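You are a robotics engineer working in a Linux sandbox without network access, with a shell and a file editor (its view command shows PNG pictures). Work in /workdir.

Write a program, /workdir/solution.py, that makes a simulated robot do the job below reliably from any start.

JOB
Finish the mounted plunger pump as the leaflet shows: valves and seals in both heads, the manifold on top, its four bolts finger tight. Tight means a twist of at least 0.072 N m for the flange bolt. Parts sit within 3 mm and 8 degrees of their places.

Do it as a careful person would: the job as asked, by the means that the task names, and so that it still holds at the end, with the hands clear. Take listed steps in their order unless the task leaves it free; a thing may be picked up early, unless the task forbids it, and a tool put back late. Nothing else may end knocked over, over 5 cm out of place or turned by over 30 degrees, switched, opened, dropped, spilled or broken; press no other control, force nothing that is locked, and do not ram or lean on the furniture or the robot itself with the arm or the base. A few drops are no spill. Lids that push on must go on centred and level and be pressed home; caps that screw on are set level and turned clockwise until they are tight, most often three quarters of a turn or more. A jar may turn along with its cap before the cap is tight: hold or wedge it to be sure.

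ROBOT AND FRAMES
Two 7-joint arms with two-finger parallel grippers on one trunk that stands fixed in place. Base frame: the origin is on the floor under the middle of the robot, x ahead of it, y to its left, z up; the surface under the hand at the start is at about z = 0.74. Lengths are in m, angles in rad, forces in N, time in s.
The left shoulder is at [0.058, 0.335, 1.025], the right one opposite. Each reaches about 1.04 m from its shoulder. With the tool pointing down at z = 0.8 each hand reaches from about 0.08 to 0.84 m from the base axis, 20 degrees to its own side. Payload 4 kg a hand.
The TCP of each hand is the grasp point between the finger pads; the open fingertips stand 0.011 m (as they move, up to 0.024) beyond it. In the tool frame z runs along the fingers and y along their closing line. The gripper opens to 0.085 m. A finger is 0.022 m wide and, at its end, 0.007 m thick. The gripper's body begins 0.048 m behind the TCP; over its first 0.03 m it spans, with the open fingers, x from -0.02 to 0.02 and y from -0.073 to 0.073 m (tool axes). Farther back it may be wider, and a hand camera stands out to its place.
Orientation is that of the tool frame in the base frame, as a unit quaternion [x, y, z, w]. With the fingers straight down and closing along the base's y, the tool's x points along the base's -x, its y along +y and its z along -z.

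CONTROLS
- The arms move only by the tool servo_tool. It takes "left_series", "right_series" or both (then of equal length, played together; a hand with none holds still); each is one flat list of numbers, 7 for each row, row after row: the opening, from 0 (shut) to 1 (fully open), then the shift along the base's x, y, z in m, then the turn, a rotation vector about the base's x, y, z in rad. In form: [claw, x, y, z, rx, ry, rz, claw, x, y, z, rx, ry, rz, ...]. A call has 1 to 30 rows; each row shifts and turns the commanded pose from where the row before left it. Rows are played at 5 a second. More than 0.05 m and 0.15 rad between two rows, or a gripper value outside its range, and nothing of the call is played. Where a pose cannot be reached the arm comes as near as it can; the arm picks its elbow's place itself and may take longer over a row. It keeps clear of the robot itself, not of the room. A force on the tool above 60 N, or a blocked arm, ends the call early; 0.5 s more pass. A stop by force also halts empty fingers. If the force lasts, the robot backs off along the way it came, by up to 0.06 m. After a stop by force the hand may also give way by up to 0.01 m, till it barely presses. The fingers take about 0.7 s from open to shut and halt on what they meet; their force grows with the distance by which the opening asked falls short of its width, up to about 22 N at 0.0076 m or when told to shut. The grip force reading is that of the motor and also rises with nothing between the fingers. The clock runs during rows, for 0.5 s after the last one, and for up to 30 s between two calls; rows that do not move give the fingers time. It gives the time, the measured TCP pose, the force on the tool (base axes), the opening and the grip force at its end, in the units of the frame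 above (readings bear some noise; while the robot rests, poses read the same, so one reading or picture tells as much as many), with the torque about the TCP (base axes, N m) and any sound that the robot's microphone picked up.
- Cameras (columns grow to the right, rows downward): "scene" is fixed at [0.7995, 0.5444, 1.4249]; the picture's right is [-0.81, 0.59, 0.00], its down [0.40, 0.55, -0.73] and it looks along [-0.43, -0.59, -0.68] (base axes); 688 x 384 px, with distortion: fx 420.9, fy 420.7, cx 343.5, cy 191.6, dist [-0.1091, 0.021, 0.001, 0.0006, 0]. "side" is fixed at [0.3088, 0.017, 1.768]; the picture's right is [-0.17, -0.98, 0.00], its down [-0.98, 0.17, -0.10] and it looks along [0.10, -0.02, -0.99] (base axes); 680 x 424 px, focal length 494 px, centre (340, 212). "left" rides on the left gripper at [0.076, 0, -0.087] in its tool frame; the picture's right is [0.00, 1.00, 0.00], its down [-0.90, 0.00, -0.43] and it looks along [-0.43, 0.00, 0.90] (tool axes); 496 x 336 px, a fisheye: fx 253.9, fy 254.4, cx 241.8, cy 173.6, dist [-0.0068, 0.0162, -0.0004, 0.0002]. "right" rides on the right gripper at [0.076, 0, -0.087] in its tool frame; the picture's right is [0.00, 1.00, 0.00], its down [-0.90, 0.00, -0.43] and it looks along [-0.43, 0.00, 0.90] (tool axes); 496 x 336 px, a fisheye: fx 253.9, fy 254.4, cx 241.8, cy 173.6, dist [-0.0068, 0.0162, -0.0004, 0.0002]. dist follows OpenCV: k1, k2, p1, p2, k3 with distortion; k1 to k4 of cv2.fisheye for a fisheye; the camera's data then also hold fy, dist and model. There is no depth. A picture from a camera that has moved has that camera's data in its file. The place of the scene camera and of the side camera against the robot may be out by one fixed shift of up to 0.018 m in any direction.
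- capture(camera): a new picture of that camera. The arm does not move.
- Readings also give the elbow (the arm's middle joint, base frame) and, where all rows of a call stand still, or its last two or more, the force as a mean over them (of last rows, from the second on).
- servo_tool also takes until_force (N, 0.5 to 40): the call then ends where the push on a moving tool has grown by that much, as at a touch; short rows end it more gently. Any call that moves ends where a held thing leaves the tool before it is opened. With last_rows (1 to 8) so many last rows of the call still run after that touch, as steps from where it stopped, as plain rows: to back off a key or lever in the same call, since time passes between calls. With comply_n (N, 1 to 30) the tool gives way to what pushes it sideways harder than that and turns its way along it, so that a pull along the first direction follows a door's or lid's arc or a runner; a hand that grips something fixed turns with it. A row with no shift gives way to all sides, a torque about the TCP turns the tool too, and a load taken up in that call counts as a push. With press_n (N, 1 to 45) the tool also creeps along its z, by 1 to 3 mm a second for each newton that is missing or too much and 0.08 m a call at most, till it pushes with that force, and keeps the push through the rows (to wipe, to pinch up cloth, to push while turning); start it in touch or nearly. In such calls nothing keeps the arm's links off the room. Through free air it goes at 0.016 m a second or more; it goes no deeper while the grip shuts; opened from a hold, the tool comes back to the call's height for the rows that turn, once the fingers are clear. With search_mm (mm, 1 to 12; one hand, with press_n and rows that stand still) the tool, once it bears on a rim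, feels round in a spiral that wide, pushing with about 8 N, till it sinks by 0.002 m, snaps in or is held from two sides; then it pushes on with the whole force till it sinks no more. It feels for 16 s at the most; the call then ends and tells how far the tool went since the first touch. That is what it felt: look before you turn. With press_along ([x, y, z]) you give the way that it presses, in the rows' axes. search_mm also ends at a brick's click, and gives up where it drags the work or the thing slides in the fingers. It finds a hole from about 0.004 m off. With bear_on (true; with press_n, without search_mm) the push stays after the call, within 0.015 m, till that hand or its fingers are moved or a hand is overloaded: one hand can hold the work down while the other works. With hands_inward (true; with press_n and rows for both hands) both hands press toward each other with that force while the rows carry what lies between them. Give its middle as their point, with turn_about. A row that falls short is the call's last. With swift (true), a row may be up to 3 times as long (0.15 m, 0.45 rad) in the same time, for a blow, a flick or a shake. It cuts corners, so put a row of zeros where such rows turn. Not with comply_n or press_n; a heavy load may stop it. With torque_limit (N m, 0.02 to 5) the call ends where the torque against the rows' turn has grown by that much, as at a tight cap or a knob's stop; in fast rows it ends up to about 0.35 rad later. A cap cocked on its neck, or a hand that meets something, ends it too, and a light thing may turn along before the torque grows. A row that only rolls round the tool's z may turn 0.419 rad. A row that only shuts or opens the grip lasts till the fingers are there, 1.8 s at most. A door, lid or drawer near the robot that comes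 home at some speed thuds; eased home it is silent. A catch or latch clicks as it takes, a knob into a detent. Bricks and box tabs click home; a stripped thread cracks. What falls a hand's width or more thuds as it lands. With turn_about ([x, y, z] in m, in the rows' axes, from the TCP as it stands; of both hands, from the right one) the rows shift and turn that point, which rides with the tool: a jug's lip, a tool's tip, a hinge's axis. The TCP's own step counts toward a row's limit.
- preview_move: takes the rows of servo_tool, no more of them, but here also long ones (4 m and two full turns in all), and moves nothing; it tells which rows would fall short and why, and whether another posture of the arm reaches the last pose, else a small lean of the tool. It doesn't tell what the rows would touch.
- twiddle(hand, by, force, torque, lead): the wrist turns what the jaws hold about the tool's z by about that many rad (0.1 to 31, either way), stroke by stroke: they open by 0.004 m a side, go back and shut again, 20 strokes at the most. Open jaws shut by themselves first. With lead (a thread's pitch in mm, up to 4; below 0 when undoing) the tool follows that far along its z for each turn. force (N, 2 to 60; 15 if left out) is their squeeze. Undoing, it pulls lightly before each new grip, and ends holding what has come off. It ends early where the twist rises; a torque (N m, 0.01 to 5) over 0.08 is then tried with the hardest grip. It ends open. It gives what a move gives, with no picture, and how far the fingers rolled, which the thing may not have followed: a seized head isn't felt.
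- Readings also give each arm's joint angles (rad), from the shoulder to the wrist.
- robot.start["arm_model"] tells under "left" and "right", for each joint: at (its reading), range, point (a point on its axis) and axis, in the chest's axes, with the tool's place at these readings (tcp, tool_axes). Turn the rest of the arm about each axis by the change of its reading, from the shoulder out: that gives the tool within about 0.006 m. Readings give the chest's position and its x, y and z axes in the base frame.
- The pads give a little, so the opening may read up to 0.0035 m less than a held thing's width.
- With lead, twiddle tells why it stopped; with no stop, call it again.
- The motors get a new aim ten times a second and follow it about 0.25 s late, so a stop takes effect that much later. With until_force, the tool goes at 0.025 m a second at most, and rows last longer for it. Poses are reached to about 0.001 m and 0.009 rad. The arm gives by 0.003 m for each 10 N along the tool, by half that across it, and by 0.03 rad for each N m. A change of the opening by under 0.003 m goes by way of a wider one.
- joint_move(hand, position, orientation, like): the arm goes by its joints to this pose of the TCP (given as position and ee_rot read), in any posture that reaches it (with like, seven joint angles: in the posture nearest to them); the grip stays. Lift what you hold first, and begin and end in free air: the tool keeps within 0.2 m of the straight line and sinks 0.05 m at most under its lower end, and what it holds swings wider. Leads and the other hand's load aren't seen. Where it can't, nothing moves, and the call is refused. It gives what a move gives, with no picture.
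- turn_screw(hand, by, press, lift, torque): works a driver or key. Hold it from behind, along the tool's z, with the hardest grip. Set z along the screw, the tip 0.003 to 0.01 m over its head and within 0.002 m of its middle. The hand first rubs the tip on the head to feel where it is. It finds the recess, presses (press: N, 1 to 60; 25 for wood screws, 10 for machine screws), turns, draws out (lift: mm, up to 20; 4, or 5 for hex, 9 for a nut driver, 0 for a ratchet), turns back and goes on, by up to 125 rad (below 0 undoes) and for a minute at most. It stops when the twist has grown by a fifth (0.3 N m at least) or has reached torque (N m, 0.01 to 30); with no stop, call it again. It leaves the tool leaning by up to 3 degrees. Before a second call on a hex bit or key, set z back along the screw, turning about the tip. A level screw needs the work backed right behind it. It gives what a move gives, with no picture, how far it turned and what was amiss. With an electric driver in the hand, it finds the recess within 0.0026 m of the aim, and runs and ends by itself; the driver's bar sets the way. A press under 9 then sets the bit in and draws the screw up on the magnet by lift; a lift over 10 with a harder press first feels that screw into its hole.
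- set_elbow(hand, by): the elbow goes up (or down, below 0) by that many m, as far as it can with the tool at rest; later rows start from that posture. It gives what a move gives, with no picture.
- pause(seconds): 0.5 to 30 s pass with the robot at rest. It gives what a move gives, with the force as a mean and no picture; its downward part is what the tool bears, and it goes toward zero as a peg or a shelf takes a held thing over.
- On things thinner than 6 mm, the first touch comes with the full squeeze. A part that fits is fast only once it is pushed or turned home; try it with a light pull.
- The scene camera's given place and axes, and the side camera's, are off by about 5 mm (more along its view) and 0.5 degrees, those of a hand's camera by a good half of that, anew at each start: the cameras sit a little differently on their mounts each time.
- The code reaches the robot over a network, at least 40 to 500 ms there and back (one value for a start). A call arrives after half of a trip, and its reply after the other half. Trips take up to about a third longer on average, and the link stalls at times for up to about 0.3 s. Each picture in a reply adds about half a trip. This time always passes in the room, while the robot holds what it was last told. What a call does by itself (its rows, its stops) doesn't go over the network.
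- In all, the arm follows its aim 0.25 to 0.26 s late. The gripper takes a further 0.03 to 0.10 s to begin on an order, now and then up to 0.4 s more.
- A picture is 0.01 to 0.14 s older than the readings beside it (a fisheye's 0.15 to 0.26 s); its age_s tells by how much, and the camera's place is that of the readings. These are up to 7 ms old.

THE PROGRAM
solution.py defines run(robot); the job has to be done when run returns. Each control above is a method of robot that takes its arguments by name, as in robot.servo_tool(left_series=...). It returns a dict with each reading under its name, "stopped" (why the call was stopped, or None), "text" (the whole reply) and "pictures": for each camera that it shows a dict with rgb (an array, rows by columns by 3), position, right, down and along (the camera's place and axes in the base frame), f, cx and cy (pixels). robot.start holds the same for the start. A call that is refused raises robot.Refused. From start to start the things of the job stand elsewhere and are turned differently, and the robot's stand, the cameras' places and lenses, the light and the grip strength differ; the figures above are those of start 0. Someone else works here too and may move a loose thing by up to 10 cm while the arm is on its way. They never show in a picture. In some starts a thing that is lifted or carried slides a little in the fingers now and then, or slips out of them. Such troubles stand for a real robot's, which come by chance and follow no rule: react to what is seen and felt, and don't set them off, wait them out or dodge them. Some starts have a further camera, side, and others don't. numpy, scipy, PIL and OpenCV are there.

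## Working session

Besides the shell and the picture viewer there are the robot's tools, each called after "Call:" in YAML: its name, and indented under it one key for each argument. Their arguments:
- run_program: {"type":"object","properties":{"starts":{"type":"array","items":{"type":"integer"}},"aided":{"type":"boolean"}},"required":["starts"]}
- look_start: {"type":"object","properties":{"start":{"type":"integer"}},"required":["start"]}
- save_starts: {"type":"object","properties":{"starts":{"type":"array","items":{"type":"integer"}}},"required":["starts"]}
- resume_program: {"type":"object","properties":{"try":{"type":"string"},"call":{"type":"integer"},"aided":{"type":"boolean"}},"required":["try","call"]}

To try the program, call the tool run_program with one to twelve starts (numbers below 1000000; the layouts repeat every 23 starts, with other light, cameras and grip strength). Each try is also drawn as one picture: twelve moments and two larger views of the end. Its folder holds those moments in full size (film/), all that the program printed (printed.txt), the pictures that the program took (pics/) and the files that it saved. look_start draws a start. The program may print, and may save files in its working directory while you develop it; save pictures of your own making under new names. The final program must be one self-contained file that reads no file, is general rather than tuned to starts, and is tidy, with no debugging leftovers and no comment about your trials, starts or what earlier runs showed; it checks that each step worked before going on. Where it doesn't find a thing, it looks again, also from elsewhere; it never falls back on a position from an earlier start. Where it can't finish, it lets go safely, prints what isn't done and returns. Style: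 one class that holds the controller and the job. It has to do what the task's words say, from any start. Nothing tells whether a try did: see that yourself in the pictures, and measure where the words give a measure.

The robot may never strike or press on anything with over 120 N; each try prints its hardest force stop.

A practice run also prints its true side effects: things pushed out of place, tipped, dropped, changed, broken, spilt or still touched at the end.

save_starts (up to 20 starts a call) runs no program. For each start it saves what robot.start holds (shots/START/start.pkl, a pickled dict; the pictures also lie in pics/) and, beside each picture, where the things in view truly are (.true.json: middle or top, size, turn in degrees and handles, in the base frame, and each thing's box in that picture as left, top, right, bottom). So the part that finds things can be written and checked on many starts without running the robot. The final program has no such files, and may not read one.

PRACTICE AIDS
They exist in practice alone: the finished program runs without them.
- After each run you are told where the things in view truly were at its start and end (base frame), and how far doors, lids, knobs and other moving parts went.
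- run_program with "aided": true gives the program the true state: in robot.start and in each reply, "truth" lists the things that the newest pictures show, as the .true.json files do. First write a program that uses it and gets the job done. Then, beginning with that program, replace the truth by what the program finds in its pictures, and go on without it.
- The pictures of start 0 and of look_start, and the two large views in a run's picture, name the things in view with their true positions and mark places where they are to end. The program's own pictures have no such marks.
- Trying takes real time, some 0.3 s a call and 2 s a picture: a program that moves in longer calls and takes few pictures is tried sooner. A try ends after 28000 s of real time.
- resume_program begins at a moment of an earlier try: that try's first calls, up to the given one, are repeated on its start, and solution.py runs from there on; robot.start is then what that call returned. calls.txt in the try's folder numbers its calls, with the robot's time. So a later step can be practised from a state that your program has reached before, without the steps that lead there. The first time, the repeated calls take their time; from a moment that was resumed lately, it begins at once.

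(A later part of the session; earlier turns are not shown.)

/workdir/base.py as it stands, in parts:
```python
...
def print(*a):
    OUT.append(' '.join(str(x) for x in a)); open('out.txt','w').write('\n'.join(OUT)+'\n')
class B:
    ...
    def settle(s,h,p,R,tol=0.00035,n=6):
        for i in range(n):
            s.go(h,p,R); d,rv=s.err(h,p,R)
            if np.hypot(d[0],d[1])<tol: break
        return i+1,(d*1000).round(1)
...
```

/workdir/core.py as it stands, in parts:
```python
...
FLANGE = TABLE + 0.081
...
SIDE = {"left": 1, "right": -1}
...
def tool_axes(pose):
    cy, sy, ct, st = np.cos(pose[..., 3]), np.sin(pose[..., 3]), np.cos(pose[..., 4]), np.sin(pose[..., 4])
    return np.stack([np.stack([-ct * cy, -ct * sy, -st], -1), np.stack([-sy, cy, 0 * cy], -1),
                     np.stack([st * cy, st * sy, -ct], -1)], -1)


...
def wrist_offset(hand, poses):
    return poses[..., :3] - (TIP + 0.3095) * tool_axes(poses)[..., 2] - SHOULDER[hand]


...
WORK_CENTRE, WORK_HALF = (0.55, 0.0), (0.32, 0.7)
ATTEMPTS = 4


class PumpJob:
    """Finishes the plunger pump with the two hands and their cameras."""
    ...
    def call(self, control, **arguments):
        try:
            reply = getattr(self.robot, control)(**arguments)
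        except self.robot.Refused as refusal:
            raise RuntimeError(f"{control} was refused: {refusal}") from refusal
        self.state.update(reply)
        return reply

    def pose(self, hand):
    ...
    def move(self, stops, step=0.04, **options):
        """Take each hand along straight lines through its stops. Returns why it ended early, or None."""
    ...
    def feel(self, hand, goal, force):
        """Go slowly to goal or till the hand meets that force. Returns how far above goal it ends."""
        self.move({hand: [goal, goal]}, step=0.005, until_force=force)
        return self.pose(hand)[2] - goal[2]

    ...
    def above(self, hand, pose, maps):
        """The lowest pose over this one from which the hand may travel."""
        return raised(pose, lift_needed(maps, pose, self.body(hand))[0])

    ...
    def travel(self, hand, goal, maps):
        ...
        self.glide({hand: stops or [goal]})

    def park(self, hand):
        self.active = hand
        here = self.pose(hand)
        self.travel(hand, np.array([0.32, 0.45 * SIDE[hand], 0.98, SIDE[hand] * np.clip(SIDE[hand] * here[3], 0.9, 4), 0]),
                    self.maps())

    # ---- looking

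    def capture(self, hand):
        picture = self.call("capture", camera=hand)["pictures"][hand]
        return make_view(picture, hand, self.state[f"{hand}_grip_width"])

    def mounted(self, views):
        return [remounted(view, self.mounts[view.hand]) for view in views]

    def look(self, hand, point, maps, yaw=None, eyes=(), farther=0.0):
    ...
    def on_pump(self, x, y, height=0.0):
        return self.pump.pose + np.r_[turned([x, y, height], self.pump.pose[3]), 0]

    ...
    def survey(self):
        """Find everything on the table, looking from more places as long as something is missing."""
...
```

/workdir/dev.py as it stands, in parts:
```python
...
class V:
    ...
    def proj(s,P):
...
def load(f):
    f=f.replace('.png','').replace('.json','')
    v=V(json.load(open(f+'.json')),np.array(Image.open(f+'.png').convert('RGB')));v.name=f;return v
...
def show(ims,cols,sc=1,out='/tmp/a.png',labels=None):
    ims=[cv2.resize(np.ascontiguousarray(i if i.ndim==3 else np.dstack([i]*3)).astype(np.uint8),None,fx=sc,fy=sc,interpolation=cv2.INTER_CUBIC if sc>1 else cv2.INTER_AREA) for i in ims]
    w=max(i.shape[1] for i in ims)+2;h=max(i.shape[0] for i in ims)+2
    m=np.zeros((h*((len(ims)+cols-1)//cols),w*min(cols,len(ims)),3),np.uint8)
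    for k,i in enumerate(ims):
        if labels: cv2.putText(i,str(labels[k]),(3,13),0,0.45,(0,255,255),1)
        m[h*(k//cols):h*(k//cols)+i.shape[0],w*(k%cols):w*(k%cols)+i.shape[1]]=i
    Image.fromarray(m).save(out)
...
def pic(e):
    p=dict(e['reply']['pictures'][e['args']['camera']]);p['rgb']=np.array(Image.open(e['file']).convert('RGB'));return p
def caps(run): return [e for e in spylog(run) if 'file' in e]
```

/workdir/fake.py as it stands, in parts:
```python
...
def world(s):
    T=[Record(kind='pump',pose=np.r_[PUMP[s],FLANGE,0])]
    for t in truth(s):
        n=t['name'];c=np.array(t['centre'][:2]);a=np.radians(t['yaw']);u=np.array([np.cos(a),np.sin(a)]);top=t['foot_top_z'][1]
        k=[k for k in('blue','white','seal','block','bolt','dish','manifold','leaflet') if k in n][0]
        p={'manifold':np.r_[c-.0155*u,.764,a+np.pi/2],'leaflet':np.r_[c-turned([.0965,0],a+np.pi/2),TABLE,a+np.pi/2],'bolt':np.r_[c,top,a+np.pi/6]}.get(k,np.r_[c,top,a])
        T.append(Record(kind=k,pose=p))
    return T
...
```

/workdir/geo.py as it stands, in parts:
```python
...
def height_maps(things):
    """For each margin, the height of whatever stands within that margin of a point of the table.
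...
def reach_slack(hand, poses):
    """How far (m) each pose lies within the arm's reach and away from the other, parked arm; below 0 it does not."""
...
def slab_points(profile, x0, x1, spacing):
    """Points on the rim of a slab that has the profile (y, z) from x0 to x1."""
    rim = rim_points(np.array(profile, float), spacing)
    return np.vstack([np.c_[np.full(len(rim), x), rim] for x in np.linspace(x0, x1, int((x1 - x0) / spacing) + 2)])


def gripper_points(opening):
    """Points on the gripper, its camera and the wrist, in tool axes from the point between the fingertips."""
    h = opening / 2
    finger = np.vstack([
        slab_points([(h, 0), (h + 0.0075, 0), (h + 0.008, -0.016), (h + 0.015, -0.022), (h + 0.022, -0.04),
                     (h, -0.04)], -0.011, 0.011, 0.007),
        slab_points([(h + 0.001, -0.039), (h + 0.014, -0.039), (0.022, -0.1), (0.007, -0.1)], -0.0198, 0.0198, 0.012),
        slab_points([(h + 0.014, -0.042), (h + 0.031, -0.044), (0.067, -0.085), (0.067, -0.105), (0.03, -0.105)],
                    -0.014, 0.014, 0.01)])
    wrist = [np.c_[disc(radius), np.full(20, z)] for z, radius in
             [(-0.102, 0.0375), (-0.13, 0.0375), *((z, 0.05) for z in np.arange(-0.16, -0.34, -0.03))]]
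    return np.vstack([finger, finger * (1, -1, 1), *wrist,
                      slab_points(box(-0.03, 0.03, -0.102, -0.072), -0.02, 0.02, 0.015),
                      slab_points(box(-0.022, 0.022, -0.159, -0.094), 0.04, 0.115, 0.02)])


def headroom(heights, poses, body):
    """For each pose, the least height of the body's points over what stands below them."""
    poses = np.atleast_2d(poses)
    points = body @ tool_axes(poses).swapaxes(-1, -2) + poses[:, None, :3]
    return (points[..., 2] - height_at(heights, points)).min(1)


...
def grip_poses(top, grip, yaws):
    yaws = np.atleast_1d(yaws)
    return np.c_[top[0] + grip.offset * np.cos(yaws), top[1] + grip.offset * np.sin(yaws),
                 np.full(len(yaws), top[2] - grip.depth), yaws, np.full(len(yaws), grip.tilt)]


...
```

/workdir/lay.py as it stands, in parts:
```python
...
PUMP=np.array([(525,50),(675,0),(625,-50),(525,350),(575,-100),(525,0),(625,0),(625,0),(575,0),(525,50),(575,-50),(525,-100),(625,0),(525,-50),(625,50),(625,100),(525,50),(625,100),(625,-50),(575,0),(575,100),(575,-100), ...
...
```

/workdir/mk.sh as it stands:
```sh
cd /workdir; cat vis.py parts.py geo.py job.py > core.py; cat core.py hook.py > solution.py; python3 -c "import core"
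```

```bash
cd /workdir; python3 - <<'E'
import pickle,glob,numpy as np
from core import *
np.set_printoptions(precision=2,suppress=True,linewidth=200)
for f in ['010_start115','010_start120','010_start122','010_start126','012_start184','013_start133','013_start132']:
    L=pickle.load(open(f'runs/{f}/log.pkl','rb'))
    for h in SIDE:
        J=np.array([e['reply'][h+'_joint angles'] for e in L if e['reply'] and h+'_joint angles' in e['reply']])
        print(f,h,J.min(0),J.max(0))
L=pickle.load(open(f'runs/010_start120/log.pkl','rb'))
class R: start=L[0]['reply']
P=PumpJob(R)
for h in SIDE:
  last=None;k=0
  for e in L:
    r=e['reply']
    if not r or h+'_joint angles' not in r: continue
    P.state.update(r);p=P.pose(h);J=np.array(r[h+'_joint angles'])
    if last is None or np.abs(J-last).max()>0.9:
        w=wrist_offset(h,p)
        print(h,round(r['time_s']),p,J,'roll',round(SIDE[h]*(p[3]-np.arctan2(w[1],w[0])),2),np.array(r[h+'_elbow']));last=J;k+=1
        if k>22: break
E
```

```text
010_start115 left [-1.35 -0.03 -1.55  0.56 -0.8   0.39 -1.07] [1.   1.03 1.09 2.2  1.01 1.81 3.  ]
010_start115 right [-1.03 -0.03 -1.06  0.52 -1.08  0.29 -0.55] [1.24 1.1  1.41 2.37 0.77 1.81 3.06]
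010_start120 left [-0.31 -0.02 -1.48  0.58 -0.83  0.43 -0.96] [0.98 1.13 1.11 2.44 1.13 1.75 3.  ]
010_start120 right [-0.61 -0.   -1.22  0.59 -1.09  0.29 -1.42] [1.28 1.08 1.92 2.52 0.96 1.74 3.  ]
010_start122 left [-0.39  0.01 -0.68  0.56 -0.    1.3   2.35] [ 0.23  0.88 -0.38  1.84  0.41  1.76  3.  ]
010_start122 right [-0.47  0.01 -0.75  0.56  0.    1.3   2.34] [ 0.25  0.86 -0.42  1.84  0.32  1.76  3.  ]
010_start126 left [-1.33 -0.   -1.1   0.54 -0.    0.15 -0.69] [0.88 1.11 0.02 2.5  0.64 1.8  3.  ]
010_start126 right [-1.78  0.02 -1.81  0.55  0.01  0.06 -0.47] [ 0.75  1.16 -0.2   2.35  0.94  1.86  2.63]
012_start184 left [-0.45  0.34 -1.13  1.46  0.22  0.55  0.42] [ 0.39  0.83 -0.38  2.07  0.45  1.49  2.45]
012_start184 right [-0.76  0.01 -0.66  1.32 -0.    1.14  2.51] [-0.02  0.55 -0.33  1.99  0.33  1.38  2.68]
013_start133 left [-0.86  0.01 -1.04  0.56  0.01  1.01 -0.52] [ 0.46  1.1  -0.11  2.    0.61  1.79  2.99]
013_start133 right [-1.3   0.03 -1.31  0.58  0.04  0.78 -0.4 ] [ 0.29  1.05 -0.14  1.98  0.65  1.79  2.91]
013_start132 left [ 1.99 -1.    1.12  0.92  0.59  1.5   1.86] [ 3.06 -0.59  1.7   1.87  1.07  1.88  2.25]
013_start132 right [ 0.06 -0.   -0.21  1.04 -0.07  1.28  2.36] [0.59 0.58 0.13 1.86 0.06 1.52 3.04]
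left 0 [ 0.42  0.19  1.06  0.   -0.  ] [ 0.03  0.21 -0.43  1.52  0.09  1.43  2.68] roll 0.38 [0.14 0.33 1.44]
left 14 [ 0.64  0.11  1.03  0.   -0.  ] [ 0.23  0.85 -0.47  0.58  0.36  1.75  2.65] roll 0.36 [0.37 0.26 1.3 ]
left 34 [ 0.48  0.14  0.84  1.8  -0.  ] [ 0.39  0.56 -0.06  1.73  0.03  0.86  0.88] roll 2.23 [0.27 0.25 1.38]
left 38 [0.49 0.08 0.84 3.1  0.  ] [ 0.71  0.64  0.3   1.57 -0.22  0.96 -0.29] roll 3.62 [0.26 0.17 1.36]
left 44 [ 0.47  0.16  0.85  1.8  -0.  ] [ 0.36  0.51 -0.03  1.78  0.02  0.85  0.94] roll 2.19 [0.25 0.26 1.39]
left 260 [ 0.41  0.27  0.82  3.66 -0.  ] [ 0.54  0.43  0.48  2.1  -0.32  0.67 -0.36] roll 3.83 [0.22 0.24 1.41]
left 296 [ 0.29  0.29  0.83  1.61 -0.  ] [ 0.2   0.19  0.01  2.44 -0.01  0.51  1.36] roll 1.8 [0.14 0.32 1.44]
left 312 [ 0.53 -0.04  0.86  1.57 -0.  ] [ 0.65  0.81 -0.04  1.17  0.03  1.16  0.88] roll 2.24 [0.31 0.15 1.31]
left 325 [ 0.32  0.45  0.98  1.57 -0.  ] [-0.29 -0.01  0.15  2.01 -0.    1.14  2.02] roll 1.13 [0.06 0.33 1.45]
left 664 [ 0.55  0.12  0.87  3.23 -0.  ] [ 0.57  0.67  0.3   1.42 -0.21  1.08 -0.32] roll 3.63 [0.28 0.19 1.36]
left 670 [0.55 0.12 0.86 0.08 0.  ] [-0.15  1.03 -1.23  1.41  0.98  1.38  1.97] roll 0.48 [0.41 0.39 1.25]
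left 674 [ 0.55  0.12  0.86  3.23 -0.  ] [ 0.96  0.89  1.09  1.46 -0.81  1.28  0.13] roll 3.63 [0.26 0.06 1.28]
left 679 [ 0.55  0.12  0.85  0.08 -0.01] [-0.16  1.04 -1.24  1.4   0.97  1.38  1.98] roll 0.48 [0.41 0.4  1.24]
left 682 [0.55 0.12 0.86 3.23 0.01] [ 0.96  0.9   1.1   1.45 -0.81  1.3   0.12] roll 3.63 [0.26 0.06 1.28]
left 687 [ 0.55  0.12  0.85  0.07 -0.02] [-0.17  1.05 -1.24  1.39  0.98  1.38  1.99] roll 0.47 [0.42 0.4  1.24]
left 691 [0.55 0.12 0.85 3.22 0.01] [ 0.95  0.91  1.1   1.45 -0.82  1.3   0.13] roll 3.62 [0.26 0.06 1.28]
left 695 [ 0.55  0.12  0.85  0.07 -0.01] [-0.16  1.04 -1.23  1.4   0.97  1.38  1.99] roll 0.47 [0.42 0.4  1.24]
left 699 [0.55 0.12 0.85 3.23 0.01] [ 0.96  0.91  1.1   1.45 -0.82  1.3   0.13] roll 3.63 [0.26 0.06 1.28]
left 704 [ 0.55  0.12  0.85  0.08 -0.  ] [-0.16  1.03 -1.23  1.41  0.97  1.36  1.98] roll 0.48 [0.41 0.39 1.25]
left 707 [0.55 0.12 0.85 3.23 0.  ] [ 0.96  0.9   1.1   1.46 -0.83  1.28  0.14] roll 3.63 [0.26 0.06 1.28]
left 711 [ 0.55  0.12  0.85  0.07 -0.01] [-0.16  1.04 -1.23  1.4   0.96  1.37  1.99] roll 0.47 [0.41 0.4  1.24]
left 716 [0.55 0.12 0.85 3.24 0.01] [ 0.96  0.92  1.11  1.44 -0.83  1.31  0.12] roll 3.64 [0.26 0.06 1.28]
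left 720 [ 0.55  0.12  0.85  0.08 -0.  ] [-0.16  1.03 -1.22  1.41  0.96  1.36  1.98] roll 0.48 [0.41 0.4  1.24]
right 0 [ 0.43 -0.15  1.04  0.   -0.  ] [-0.08  0.33 -0.73  1.49  0.22  1.4   2.48] roll 0.44 [ 0.19 -0.34  1.42]
right 17 [ 0.64 -0.11  1.03 -0.    0.  ] [ 0.24  0.85 -0.45  0.59  0.34  1.74  2.65] roll 0.37 [ 0.37 -0.26  1.31]
right 28 [ 0.32 -0.45  0.98 -0.9  -0.  ] [-0.61  0.01 -0.18  2.    0.    1.13  2.67] roll 0.47 [ 0.06 -0.34  1.45]
right 54 [ 0.48 -0.14  0.84 -1.8  -0.  ] [ 0.4   0.55 -0.04  1.73  0.03  0.85  0.89] roll 2.23 [ 0.27 -0.25  1.38]
right 58 [ 0.5  -0.08  0.84 -3.1   0.  ] [ 0.72  0.65  0.32  1.57 -0.23  0.97 -0.28] roll 3.62 [ 0.26 -0.17  1.36]
right 64 [ 0.47 -0.17  0.85 -1.8   0.  ] [ 0.37  0.51 -0.01  1.79  0.01  0.84  0.95] roll 2.19 [ 0.25 -0.26  1.39]
right 91 [ 0.35  0.08  0.8  -2.44 -0.  ] [ 1.02  0.69  0.1   1.64 -0.09  0.82 -0.17] roll 3.4 [ 0.2  -0.1   1.35]
right 107 [ 0.53 -0.12  0.84 -1.75  0.  ] [ 0.36  0.65 -0.1   1.54  0.07  0.95  0.92] roll 2.17 [ 0.3  -0.25  1.36]
right 148 [ 0.32 -0.45  0.98 -1.74 -0.  ] [-0.29 -0.    0.15  2.    0.    1.15  1.84] roll 1.3 [ 0.06 -0.34  1.45]
right 332 [ 0.48 -0.14  0.87 -1.74 -0.  ] [ 0.35  0.51 -0.1   1.71  0.06  0.93  0.92] roll 2.16 [ 0.26 -0.26  1.39]
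right 366 [ 0.46 -0.1   0.83 -0.01  0.  ] [ 0.18  0.65 -0.52  1.71  0.4   0.89  2.27] roll 0.52 [ 0.31 -0.29  1.36]
right 374 [ 0.44 -0.16  0.8  -2.7  -0.  ] [ 0.54  0.57  0.16  1.93 -0.14  0.65  0.15] roll 3.12 [ 0.26 -0.22  1.38]
right 395 [ 0.27 -0.5   0.82 -2.09  0.  ] [-0.52  0.27  0.19  2.37 -0.1   0.51  1.84] roll 1.42 [ 0.16 -0.39  1.43]
right 410 [ 0.55  0.12  0.89 -2.45 -0.  ] [ 0.77  0.99  0.1   0.69 -0.09  1.46 -0.01] roll 3.2 [ 0.32 -0.09  1.25]
right 425 [ 0.51 -0.25  0.82 -2.45 -0.  ] [ 0.25  0.58  0.12  1.77 -0.09  0.79  0.62] roll 2.62 [ 0.29 -0.28  1.38]
right 431 [ 0.57 -0.2   0.84 -3.91  0.  ] [ 0.55  0.72  0.52  1.48 -0.39  1.04 -0.7 ] roll 4.16 [ 0.3  -0.19  1.34]
right 458 [ 0.55 -0.12  0.87 -0.34  0.  ] [ 0.22  0.68 -0.32  1.4   0.23  1.09  2.23] roll 0.74 [ 0.32 -0.28  1.35]
right 464 [ 0.55 -0.12  0.85 -3.48  0.01] [ 0.96  0.91  1.12  1.46 -0.84  1.3  -0.1 ] roll 3.88 [ 0.26 -0.06  1.28]
right 467 [ 0.55 -0.12  0.86 -0.32 -0.01] [-0.16  1.03 -1.22  1.39  0.96  1.37  1.76] roll 0.71 [ 0.41 -0.4   1.24]
right 472 [ 0.55 -0.12  0.85 -3.48 -0.01] [ 0.97  0.9   1.12  1.48 -0.84  1.27 -0.1 ] roll 3.88 [ 0.26 -0.06  1.28]
right 476 [ 0.55 -0.12  0.85 -0.33  0.01] [-0.15  1.01 -1.2   1.42  0.96  1.35  1.72] roll 0.74 [ 0.41 -0.39  1.25]
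right 480 [ 0.55 -0.12  0.85 -3.48 -0.  ] [ 0.97  0.91  1.12  1.47 -0.84  1.28 -0.1 ] roll 3.88 [ 0.26 -0.06  1.28]
right 485 [ 0.55 -0.12  0.85 -0.33  0.  ] [-0.16  1.01 -1.2   1.42  0.95  1.34  1.72] roll 0.74 [ 0.41 -0.4   1.25]
```

```bash
cd /workdir; python3 - <<'E'
import pickle,glob,numpy as np
from core import *
np.set_printoptions(precision=1,suppress=True,linewidth=200)
L=pickle.load(open(f'runs/010_start115/log.pkl','rb'))
s=L[0]['reply'];C={h:np.array(s[h+'_position']) for h in SIDE};Q={h:Rotation.from_quat(s[h+'_ee_rot']) for h in SIDE}
for e in L[1:]:
    r=e['reply'];a=e['args']
    if e['name']!='servo_tool' or not r: continue
    for h in SIDE:
        if h+'_series' in a:
            R=np.reshape(a[h+'_series'],(-1,7));C[h]=C[h]+R[:,1:4].sum(0)
            for x in R: Q[h]=Rotation.from_rotvec(x[4:])*Q[h]
            m=np.array(r[h+'_position']);q=Rotation.from_quat(r[h+'_ee_rot'])
            if r['stopped']: C[h]=m;Q[h]=q
            if 76<r['time_s']<150: print(round(r['time_s'],1),h[0],e['who'][:22],len(R),R[:,1:4].sum(0)*1000,'err',(m-C[h])*1000,(q*Q[h].inv()).as_rotvec()*1000,(r['stopped'] or '')[:40])
E
```

```text
81.5 r move<glide<travel<look 8 [-178.6   77.6  -50. ] err [0.6 0.9 0.9] [ 0.3 -5.6  0.9] 
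83.4 r move<glide<travel<look 5 [-42.4  74.4  11.3] err [-0.2  0.6  1.2] [ 2.3  1.3 -1.6] 
85.2 r move<glide<travel<pick 4 [ 56.    8.7 -15.8] err [0.8 2.5 1.9] [ 0.5 -2.8 -1.1] 
88.2 r move<feel<pick<fit 11 [ -1.   -1.9 -45.7] err [ 0.5  0.5 -0.3] [ 1.   2.8 -3.6] 
89.3 r still<set_opening<pick 1 [0. 0. 0.] err [ 0.5  0.5 -0.1] [ 1.   2.8 -3.6] 
94.2 r move<glide<travel<inse 20 [ 219.7 -115.    94. ] err [-0.4  1.5 -0.6] [ 2.1 -1.5 -6.2] 
96.2 r move<feel<insert<fit 6 [  1.   -1.  -20.5] err [0.1 0.9 0.5] [ 3.1 -5.9  2.3] 
97.4 r still<set_opening<rele 1 [0. 0. 0.] err [0.  0.9 0.6] [ 3.1 -5.9  2.3] 
99.8 r move<glide<travel<look 8 [-14.2 -81.7  36.6] err [-0.7  1.1  0.1] [ 6.2 -3.3  2.3] 
101.5 r move<glide<travel<look 4 [ 53.8  48.4 -14.7] err [-3.4 -0.   0.8] [ 0.7  0.  -0.5] 
105.5 r move<glide<travel<park 14 [-241.  -344.5  134.7] err [0.6 2.1 2.7] [ 0.5 -2.8 -0.5] 
108.2 l move<glide<travel<look 10 [ 213.9 -116.  -179.7] err [-0.3 -0.8  1.1] [-3.6  0.3  6. ] 
110.0 l move<glide<travel<look 5 [ 65.3 -55.4  11.1] err [-0.5 -0.  -0.3] [-4.9 -1.2  2.7] 
111.8 l move<glide<travel<pick 4 [-47.9 -26.4 -14.1] err [ 0.7 -0.2 -0.4] [-1.   3.4 -0.4] 
114.9 l move<feel<pick<fit 11 [ -1.1   0.2 -45.1] err [-0.  -0.8  0.3] [-1.   3.4  4.8] 
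116.1 l still<set_opening<pick 1 [0. 0. 0.] err [ 0.2 -0.8  0.8] [0.5 2.1 4.8] 
119.4 l move<glide<travel<inse 12 [-26.5 -80.4  91. ] err [-0.6 -0.3  0.6] [-2.3  1.8  4.2] 
121.4 l move<feel<insert<fit 6 [  0.8  -0.5 -20.8] err [ 0.5 -0.2 -0.2] [-3.8  3.1  3.5] 
122.7 l still<set_opening<rele 1 [0. 0. 0.] err [ 0.7 -0.3  0.1] [-3.8  3.1  3.5] 
125.0 l move<glide<travel<look 8 [-15.8  82.3  38.3] err [-0.5 -0.5 -1. ] [-3.8  3.1  3.5] 
126.7 l move<glide<travel<look 4 [ 54.7 -47.9 -14.2] err [-0.6 -1.6 -0.2] [-3.8  3.1  3.5] 
128.8 l move<glide<travel<look 4 [ 44.3  14.7 -46.6] err [-0.  -1.8 -0.8] [-3.3  3.7  6.4] 
132.7 l move<glide<travel<look 15 [  -8.1 -138.6   12.3] err [ 1.9 -1.6 -0.9] [-1.5  0.3  2.1] 
134.6 l move<glide<travel<pick 4 [  7.1  55.5 -14.4] err [ 0.7 -1.6  1.2] [-3.3 -1.8  5.9] 
137.7 l move<feel<pick<fit 11 [  1.2   0.  -47. ] err [ 0.9 -0.7 -0.4] [-3.3 -1.8  1.6] 
138.7 l still<set_opening<pick 1 [0. 0. 0.] err [ 0.9 -0.8 -0.3] [-3.3 -1.8  1.6] 
143.4 l move<glide<travel<inse 19 [ -84.7 -207.4   92.9] err [ 0.1 -1.6 -0.9] [-1.3 -1.7 -2.9] 
145.2 l move<feel<insert<fit 5 [  0.8   0.8 -19.4] err [ 0.2 -1.9 -0.9] [ 0.7 -1.5  2.5] 
146.4 l still<set_opening<rele 1 [0. 0. 0.] err [ 0.2 -1.8 -0.9] [ 0.7 -1.5  2.5] 
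148.8 l move<glide<travel<look 8 [-82.2 -14.7  48.3] err [ 2.4 -1.  -0.5] [-3.3 -1.9  0.6] 
```

```bash
cd /workdir; ls shots/14/pics runs/007_start14 | head -40; python3 - <<'E'
from dev import *
ims=[]
for n in (14,1,11,17):
    v=load(f'shots/{n}/pics/000_scene.png');from lay import PUMP
    uv=v.proj(np.r_[PUMP[n]+[-.04,0],.77]).astype(int)
    ims.append(v.rgb[max(uv[1]-95,0):uv[1]+75,uv[0]-110:uv[0]+110])
show(ims,2,3)
E
```

```text
runs/007_start14:
calls.txt
film.png
log.pkl
printed.txt
solution.py

shots/14/pics:
000_left.json
000_left.png
000_left.true.json
000_right.json
000_right.png
000_right.true.json
000_scene.json
000_scene.png
000_scene.true.json
000_side.json
000_side.png
000_side.true.json
```

View /tmp/a.png

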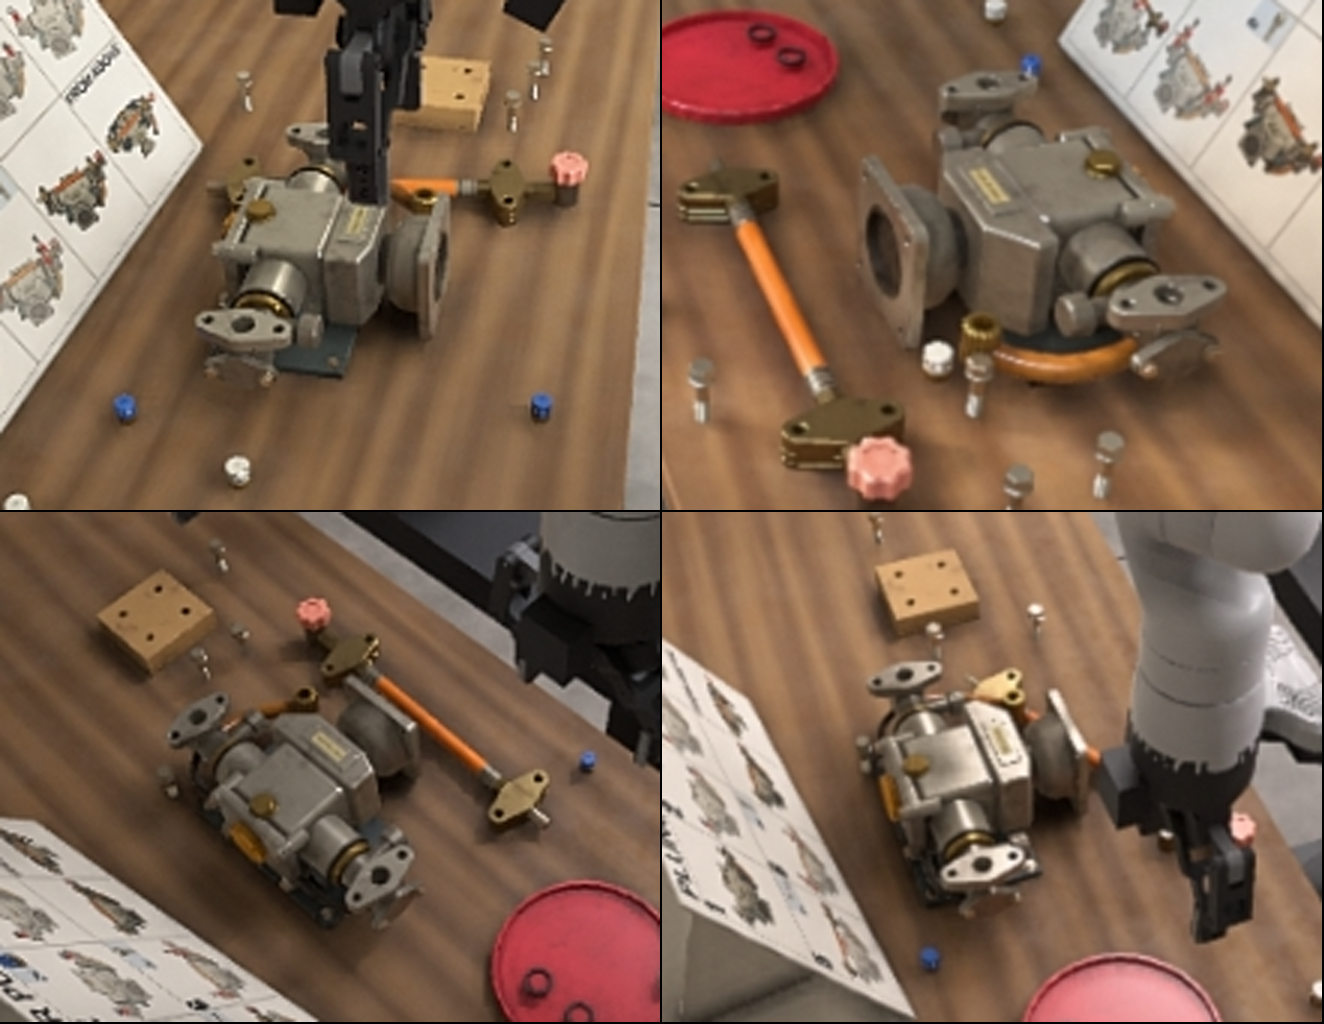

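```bash
cd /workdir; python3 - <<'E'
from dev import *
from lay import PUMP
ims=[];lab=[]
for run in ('010_start115','010_start120','010_start126'):
    n=int(run[9:])%23
    for e in caps(run):
        if 'is_seated' in e['who']:
            v=V(pic(e));r=e['reply'];h=e['args']['camera']
            best=None
            for sy in(1,-1):
                P=np.r_[PUMP[n]+[0,sy*.121],.826];uv=v.proj(P)
                d=np.linalg.norm(uv-v.c)
                if best is None or d<best[0]: best=(d,uv)
            uv=best[1].astype(int);im=np.pad(v.rgb,((60,60),(60,60),(0,0)))[uv[1]+60-45:uv[1]+60+45,uv[0]+60-45:uv[0]+60+45]
            ims.append(im);lab.append(f'{run[9:]} {r.get("time_s",0):.0f}')
print(len(ims))
show(ims[:24]+ims[24:48],8,2,labels=lab[:48])
E
```

```text
60
```

View /tmp/a.png

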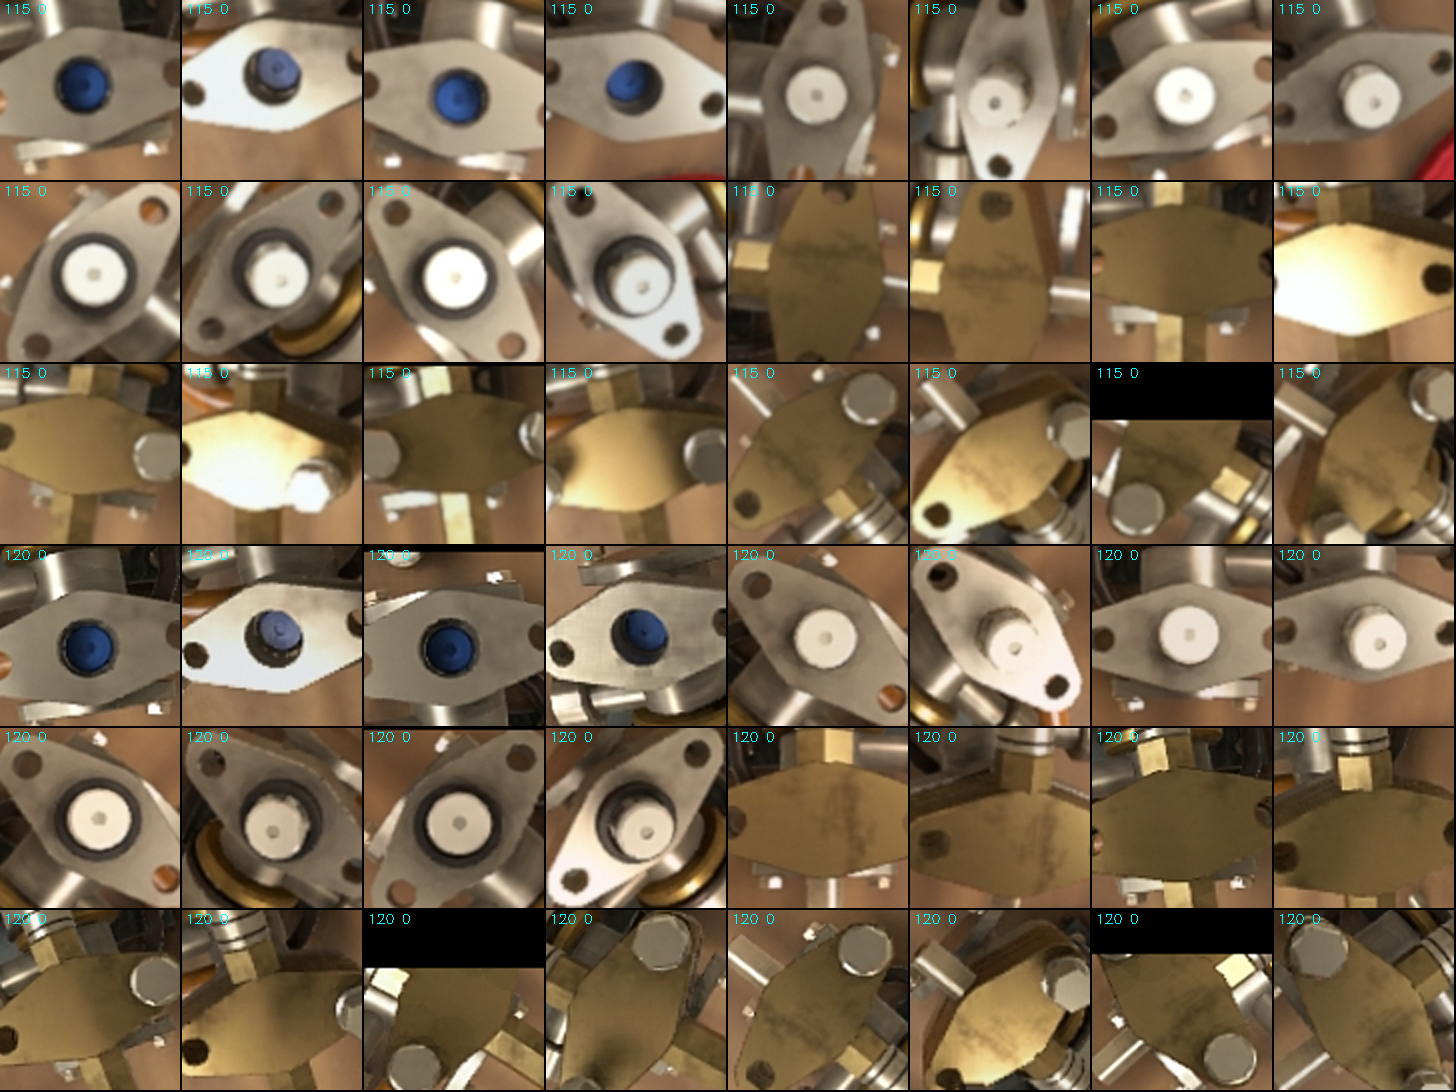

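```bash
cd /workdir; python3 - <<'E'
import re
s=open('geo.py').read()
s=s.replace("""slab_points([(h + 0.014, -0.042), (h + 0.031, -0.044), (0.067, -0.085), (0.067, -0.105), (0.03, -0.105)],
                    -0.014, 0.014, 0.01)])""","""slab_points([(h + 0.014, -0.042), (h + 0.027, -0.045), (h + 0.031, -0.051), (0.065, -0.09), (0.065, -0.105),
                     (0.03, -0.105)], -0.014, 0.014, 0.01)])""")
open('geo.py','w').write(s)
E
sh mk.sh; cat > t9.py <<'E'
from fake import *
T=world(1);p=T[0].pose
w=min((t for t in T if t.kind=='white'),key=lambda t:np.linalg.norm((t.pose-p)[:2]));print(w.pose-p)
for skip in (0,1):
  maps=height_maps([t for t in T if t is not w and not(skip and t.kind=='bolt')])
  out=[]
  for tilt in np.radians(np.arange(-60,61,7.5)):
    for gap in (.004,.0025):
      for depth in (.0095,.006,.004):
        for off in (0,.004,-.004,.008,-.008):
            g=Record(tilt=tilt,offset=off,depth=depth)
            yaws=np.radians(np.arange(0,360,5));P=grip_poses(w.pose,g,yaws);B=gripper_points(.0168+2*gap)
            for m in (4,2,0):
                ok=headroom(maps[m],P,B)>.0004
                if ok.any():
                    out.append((m,round(np.degrees(tilt)),gap,depth,off,np.degrees(yaws[ok]).round().astype(int).tolist(),[max(reach_slack(h,np.c_[P[ok][:,:3],P[ok][:,3]+k*2*np.pi,P[ok][:,4]]).max() for k in(-1,0)).round(3) for h in SIDE]));break
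  out.sort(key=lambda o:(-o[0],abs(o[4]),-o[3]));print(len(out));[print(o) for o in out[:14]]
E
python3 t9.py
```

```text
[-0.112     -0.063     -0.062     -1.6231562]
0
0
```

```bash
cd /workdir; python3 - <<'E'
s=open('job.py').read()
s=s.replace('''    # ---- looking
''','''    def settle(self, hand, goal):
        """Correct the small sideways error that a move leaves."""
        for _ in range(4):
            if np.linalg.norm((self.pose(hand) - goal)[:2]) > 0.0005:
                self.move({hand: [goal]})

    def unfold(self):
        """Bring both arms into the posture that the reach is reckoned for."""
        for hand in sorted(SIDE, key=lambda hand: SIDE[hand] * self.state[f"{hand}_position"][1]):
            axes = tool_axes(np.array([0, 0, 0, 0.6 * SIDE[hand], 0]))
            self.call("joint_move", hand=hand, position=[0.45, 0.33 * SIDE[hand], 1.08],
                      orientation=Rotation.from_matrix(axes).as_quat().tolist(), like=POSTURE)

    # ---- looking
''')
s=s.replace("ATTEMPTS = 4\n","ATTEMPTS = 4\nPOSTURE = [0.0, 0.25, 0.0, 1.5, 0.0, 1.4, 2.55]\n")
open('job.py','w').write(s)
E
cat > ex4.py <<'E'

def run(robot):
    J=PumpJob(robot);J.unfold()
    print([J.state[h+'_joint angles'] for h in SIDE])
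    J.survey()
    for hand,x,y,z,yaw in [('right',0,-.121,-.004,-1.57),('right',.02,-.121,-.004,-1.57),('left',0,.121,-.004,1.57),('right',-.096,-.085,-.037,-1.57),('right',-.07,-.106,-.045,-1.57),('right',-.121,-.047,0.0,-1.57),('right',0,-.152,-.04,-1.57)]:
        J.opening[hand]=0.0
        g=np.r_[J.on_pump(x,y,z)[:3],yaw,0]
        maps=J.maps();top=J.above(hand,g,maps)
        J.travel(hand,top,maps)
        E=[((J.pose(hand)-top)[:3]*1000).round(1)]
        for k in range(4):
            J.move({hand:[top]});E.append(((J.pose(hand)-top)[:3]*1000).round(1))
        J.feel(hand,g,3)
        print(x,y,E,'reached',round((J.pose(hand)[2]-FLANGE)*1000,1),((J.pose(hand)-g)[:2]*1000).round(1),J.state[hand+'_wrist_force'],J.state['stopped'])
        J.capture(hand)
    J.park(J.active)
    print([J.state[h+'_joint angles'] for h in SIDE])
E
sh mk.sh; cat core.py ex4.py hook.py > solution.py
```

```text
(no output)
```

Call:
run_program:
  starts: [132,3,22,1]
  aided: true

```text
start 132: the program ran to its end; ended at 169 s after 94 calls; force stops 0; side effects: none; picture: runs/014_start132/film.png
truly, at the start (base frame, m): blue suction valve middle [0.686, 0.252, 0.75], turned -103.0 degrees; white delivery valve middle [0.385, 0.399, 0.75], turned -83.0 degrees; black port seal middle [0.602, 0.364, 0.753], turned -81.0 degrees; blue suction valve middle [0.472, 0.503, 0.75], turned 1.0 degrees; white delivery valve middle [0.523, 0.438, 0.753], turned -123.0 degrees; black port seal middle [0.595, 0.41, 0.753], turned -81.0 degrees; delivery manifold middle [0.468, 0.095, 0.764], turned 119.0 degrees; flange bolt middle [0.463, -0.105, 0.761], turned 84.0 degrees; flange bolt middle [0.571, -0.115, 0.761], turned -95.0 degrees; flange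 bolt middle [0.679, 0.013, 0.761], turned -156.0 degrees; flange bolt middle [0.578, -0.318, 0.761], turned 60.0 degrees; drilled bolt block middle [0.555, -0.2, 0.754], turned -90.0 degrees; red valve dish middle [0.559, 0.381, 0.746], turned -81.0 degrees
truly, at the end (base frame, m): blue suction valve middle [0.686, 0.252, 0.75], turned -103.0 degrees; white delivery valve middle [0.385, 0.399, 0.75], turned -83.0 degrees; black port seal middle [0.602, 0.364, 0.753], turned -81.0 degrees; blue suction valve middle [0.472, 0.503, 0.75], turned 1.0 degrees; white delivery valve middle [0.523, 0.438, 0.753], turned -123.0 degrees; black port seal middle [0.595, 0.41, 0.753], turned -81.0 degrees; delivery manifold middle [0.468, 0.095, 0.764], turned 119.0 degrees; flange bolt middle [0.463, -0.105, 0.761], turned 84.0 degrees; flange bolt middle [0.571, -0.115, 0.761], turned -95.0 degrees; flange bolt middle [0.679, 0.013, 0.761], turned -156.0 degrees; flange bolt middle [0.578, -0.318, 0.761], turned 60.0 degrees; red valve dish middle [0.559, 0.381, 0.746], turned -81.0 degrees; drilled bolt block middle [0.555, -0.2, 0.754], turned -90.0 degrees
[  168.9] [[-0.293, 0.003, 0.15, 2.014, 0.0, 1.124, 2.021], [-0.234, -0.005, 0.201, 1.997, 0.005, 1.152, 2.011]]

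start 3: the program ran to its end; ended at 95 s after 42 calls; force stops 0; side effects: none; picture: runs/014_start3/film.png
truly, at the start (base frame, m): blue suction valve middle [0.274, 0.634, 0.75], turned -33.0 degrees; white delivery valve middle [0.267, 0.559, 0.75], turned -122.0 degrees; black port seal middle [0.487, 0.632, 0.753], turned -87.0 degrees; blue suction valve middle [0.519, 0.524, 0.75], turned 0.0 degrees; white delivery valve middle [0.616, 0.597, 0.75], turned 105.0 degrees; black port seal middle [0.485, 0.677, 0.753], turned -87.0 degrees; delivery manifold middle [0.344, 0.33, 0.764], turned -103.0 degrees; flange bolt middle [0.371, 0.019, 0.761], turned -166.0 degrees; flange bolt middle [0.602, 0.041, 0.761], turned -55.0 degrees; flange bolt middle [0.566, 0.136, 0.761], turned 158.0 degrees; flange bolt middle [0.467, 0.215, 0.761], turned 124.0 degrees; drilled bolt block middle [0.455, 0.05, 0.754], turned -90.0 degrees; red valve dish middle [0.446, 0.653, 0.746], turned -87.0 degrees; pump leaflet middle [0.776, 0.455, 0.873], turned -93.0 degrees
truly, at the end (base frame, m): blue suction valve middle [0.274, 0.634, 0.75], turned -33.0 degrees; white delivery valve middle [0.267, 0.559, 0.75], turned -122.0 degrees; black port seal middle [0.487, 0.632, 0.753], turned -87.0 degrees; blue suction valve middle [0.519, 0.524, 0.75], turned 0.0 degrees; white delivery valve middle [0.616, 0.597, 0.75], turned 105.0 degrees; black port seal middle [0.485, 0.677, 0.753], turned -87.0 degrees; delivery manifold middle [0.344, 0.33, 0.764], turned -103.0 degrees; flange bolt middle [0.371, 0.019, 0.761], turned -166.0 degrees; flange bolt middle [0.602, 0.041, 0.761], turned -55.0 degrees; flange bolt middle [0.566, 0.136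, 0.761], turned 158.0 degrees; flange bolt middle [0.467, 0.215, 0.761], turned 124.0 degrees; drilled bolt block middle [0.455, 0.05, 0.754], turned -90.0 degrees; red valve dish middle [0.446, 0.653, 0.746], turned -87.0 degrees; pump leaflet middle [0.776, 0.455, 0.873], turned -93.0 degrees
ne 1190, in run
    try: _run(spy)
         ~~~~^^^^^
  File "solution.py", line 1147, in run
    J.travel(hand,top,maps)
    ~~~~~~~~^^^^^^^^^^^^^^^
  File "solution.py", line 855, in travel
    raise RuntimeError(f"the {hand} hand finds no free way")
RuntimeError: the right hand finds no free way

start 22: the program ran to its end; ended at 184 s after 94 calls; force stops 0; side effects: none; picture: runs/014_start22/film.png
truly, at the start (base frame, m): blue suction valve middle [0.755, 0.428, 0.75], turned 129.0 degrees; white delivery valve middle [0.42, 0.369, 0.753], turned -48.0 degrees; black port seal middle [0.502, 0.377, 0.753], turned -92.0 degrees; blue suction valve middle [0.462, 0.225, 0.75], turned -149.0 degrees; white delivery valve middle [0.515, 0.184, 0.75], turned 18.0 degrees; black port seal middle [0.503, 0.423, 0.753], turned -92.0 degrees; delivery manifold middle [0.391, 0.114, 0.764], turned -90.0 degrees; flange bolt middle [0.611, -0.103, 0.761], turned 76.0 degrees; flange bolt middle [0.457, -0.14, 0.761], turned 142.0 degrees; flange bolt middle [0.593, -0.322, 0.761], turned -125.0 degrees; flange bolt middle [0.478, -0.079, 0.761], turned -101.0 degrees; red valve dish middle [0.463, 0.401, 0.746], turned -92.0 degrees; drilled bolt block middle [0.555, -0.2, 0.754], turned -90.0 degrees
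truly, at the end (base frame, m): blue suction valve middle [0.755, 0.428, 0.75], turned 129.0 degrees; white delivery valve middle [0.42, 0.369, 0.753], turned -48.0 degrees; black port seal middle [0.502, 0.377, 0.753], turned -92.0 degrees; blue suction valve middle [0.462, 0.225, 0.75], turned -149.0 degrees; white delivery valve middle [0.515, 0.184, 0.75], turned 18.0 degrees; black port seal middle [0.503, 0.423, 0.753], turned -92.0 degrees; delivery manifold middle [0.391, 0.114, 0.764], turned -90.0 degrees; flange bolt middle [0.611, -0.103, 0.761], turned 76.0 degrees; flange bolt middle [0.457, -0.14, 0.761], turned 142.0 degrees; flange bolt middle [0.593, -0.322, 0.761], turned -125.0 degrees; flange bolt middle [0.478, -0.079, 0.761], turned -101.0 degrees; red valve dish middle [0.463, 0.401, 0.746], turned -92.0 degrees; drilled bolt block middle [0.555, -0.2, 0.754], turned -90.0 degrees
[  184.0] [[-0.257, -0.007, 0.18, 2.009, 0.002, 1.138, 2.0], [-0.234, -0.002, 0.204, 2.007, 0.0, 1.136, 2.002]]

start 1: the program ran to its end; ended at 168 s after 94 calls; force stops 0; side effects: none; picture: runs/014_start1/film.png
truly, at the start (base frame, m): blue suction valve middle [0.772, 0.237, 0.75], turned -48.0 degrees; white delivery valve middle [0.787, 0.336, 0.75], turned 95.0 degrees; black port seal middle [0.592, 0.308, 0.753], turned -75.0 degrees; blue suction valve middle [0.409, 0.047, 0.75], turned -2.0 degrees; white delivery valve middle [0.563, -0.063, 0.75], turned -93.0 degrees; black port seal middle [0.58, 0.353, 0.753], turned -75.0 degrees; delivery manifold middle [0.488, -0.001, 0.764], turned -91.0 degrees; flange bolt middle [0.555, -0.187, 0.761], turned 48.0 degrees; flange bolt middle [0.417, -0.058, 0.761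], turned -97.0 degrees; flange bolt middle [0.612, -0.181, 0.761], turned -111.0 degrees; flange bolt middle [0.571, -0.101, 0.761], turned -90.0 degrees; red valve dish middle [0.548, 0.32, 0.746], turned -75.0 degrees; drilled bolt block middle [0.605, -0.3, 0.754], turned -90.0 degrees
truly, at the end (base frame, m): blue suction valve middle [0.772, 0.237, 0.75], turned -48.0 degrees; white delivery valve middle [0.787, 0.336, 0.75], turned 95.0 degrees; black port seal middle [0.592, 0.308, 0.753], turned -75.0 degrees; blue suction valve middle [0.409, 0.047, 0.75], turned -2.0 degrees; white delivery valve middle [0.563, -0.063, 0.75], turned -93.0 degrees; black port seal middle [0.58, 0.353, 0.753], turned -75.0 degrees; delivery manifold middle [0.488, -0.001, 0.764], turned -91.0 degrees; flange bolt middle [0.555, -0.187, 0.761], turned 48.0 degrees; flange bolt middle [0.417, -0.058, 0.761], turned -97.0 degrees; flange bolt middle [0.612, -0.181, 0.761], turned -111.0 degrees; flange bolt middle [0.571, -0.101, 0.761], turned -90.0 degrees; red valve dish middle [0.548, 0.32, 0.746], turned -75.0 degrees; drilled bolt block middle [0.605, -0.3, 0.754], turned -90.0 degrees
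[  167.7] [[-0.464, 0.003, -0.03, 2.004, -0.002, 1.134, 2.005], [-0.264, -0.005, 0.178, 2.007, -0.002, 1.138, 2.016]]
```

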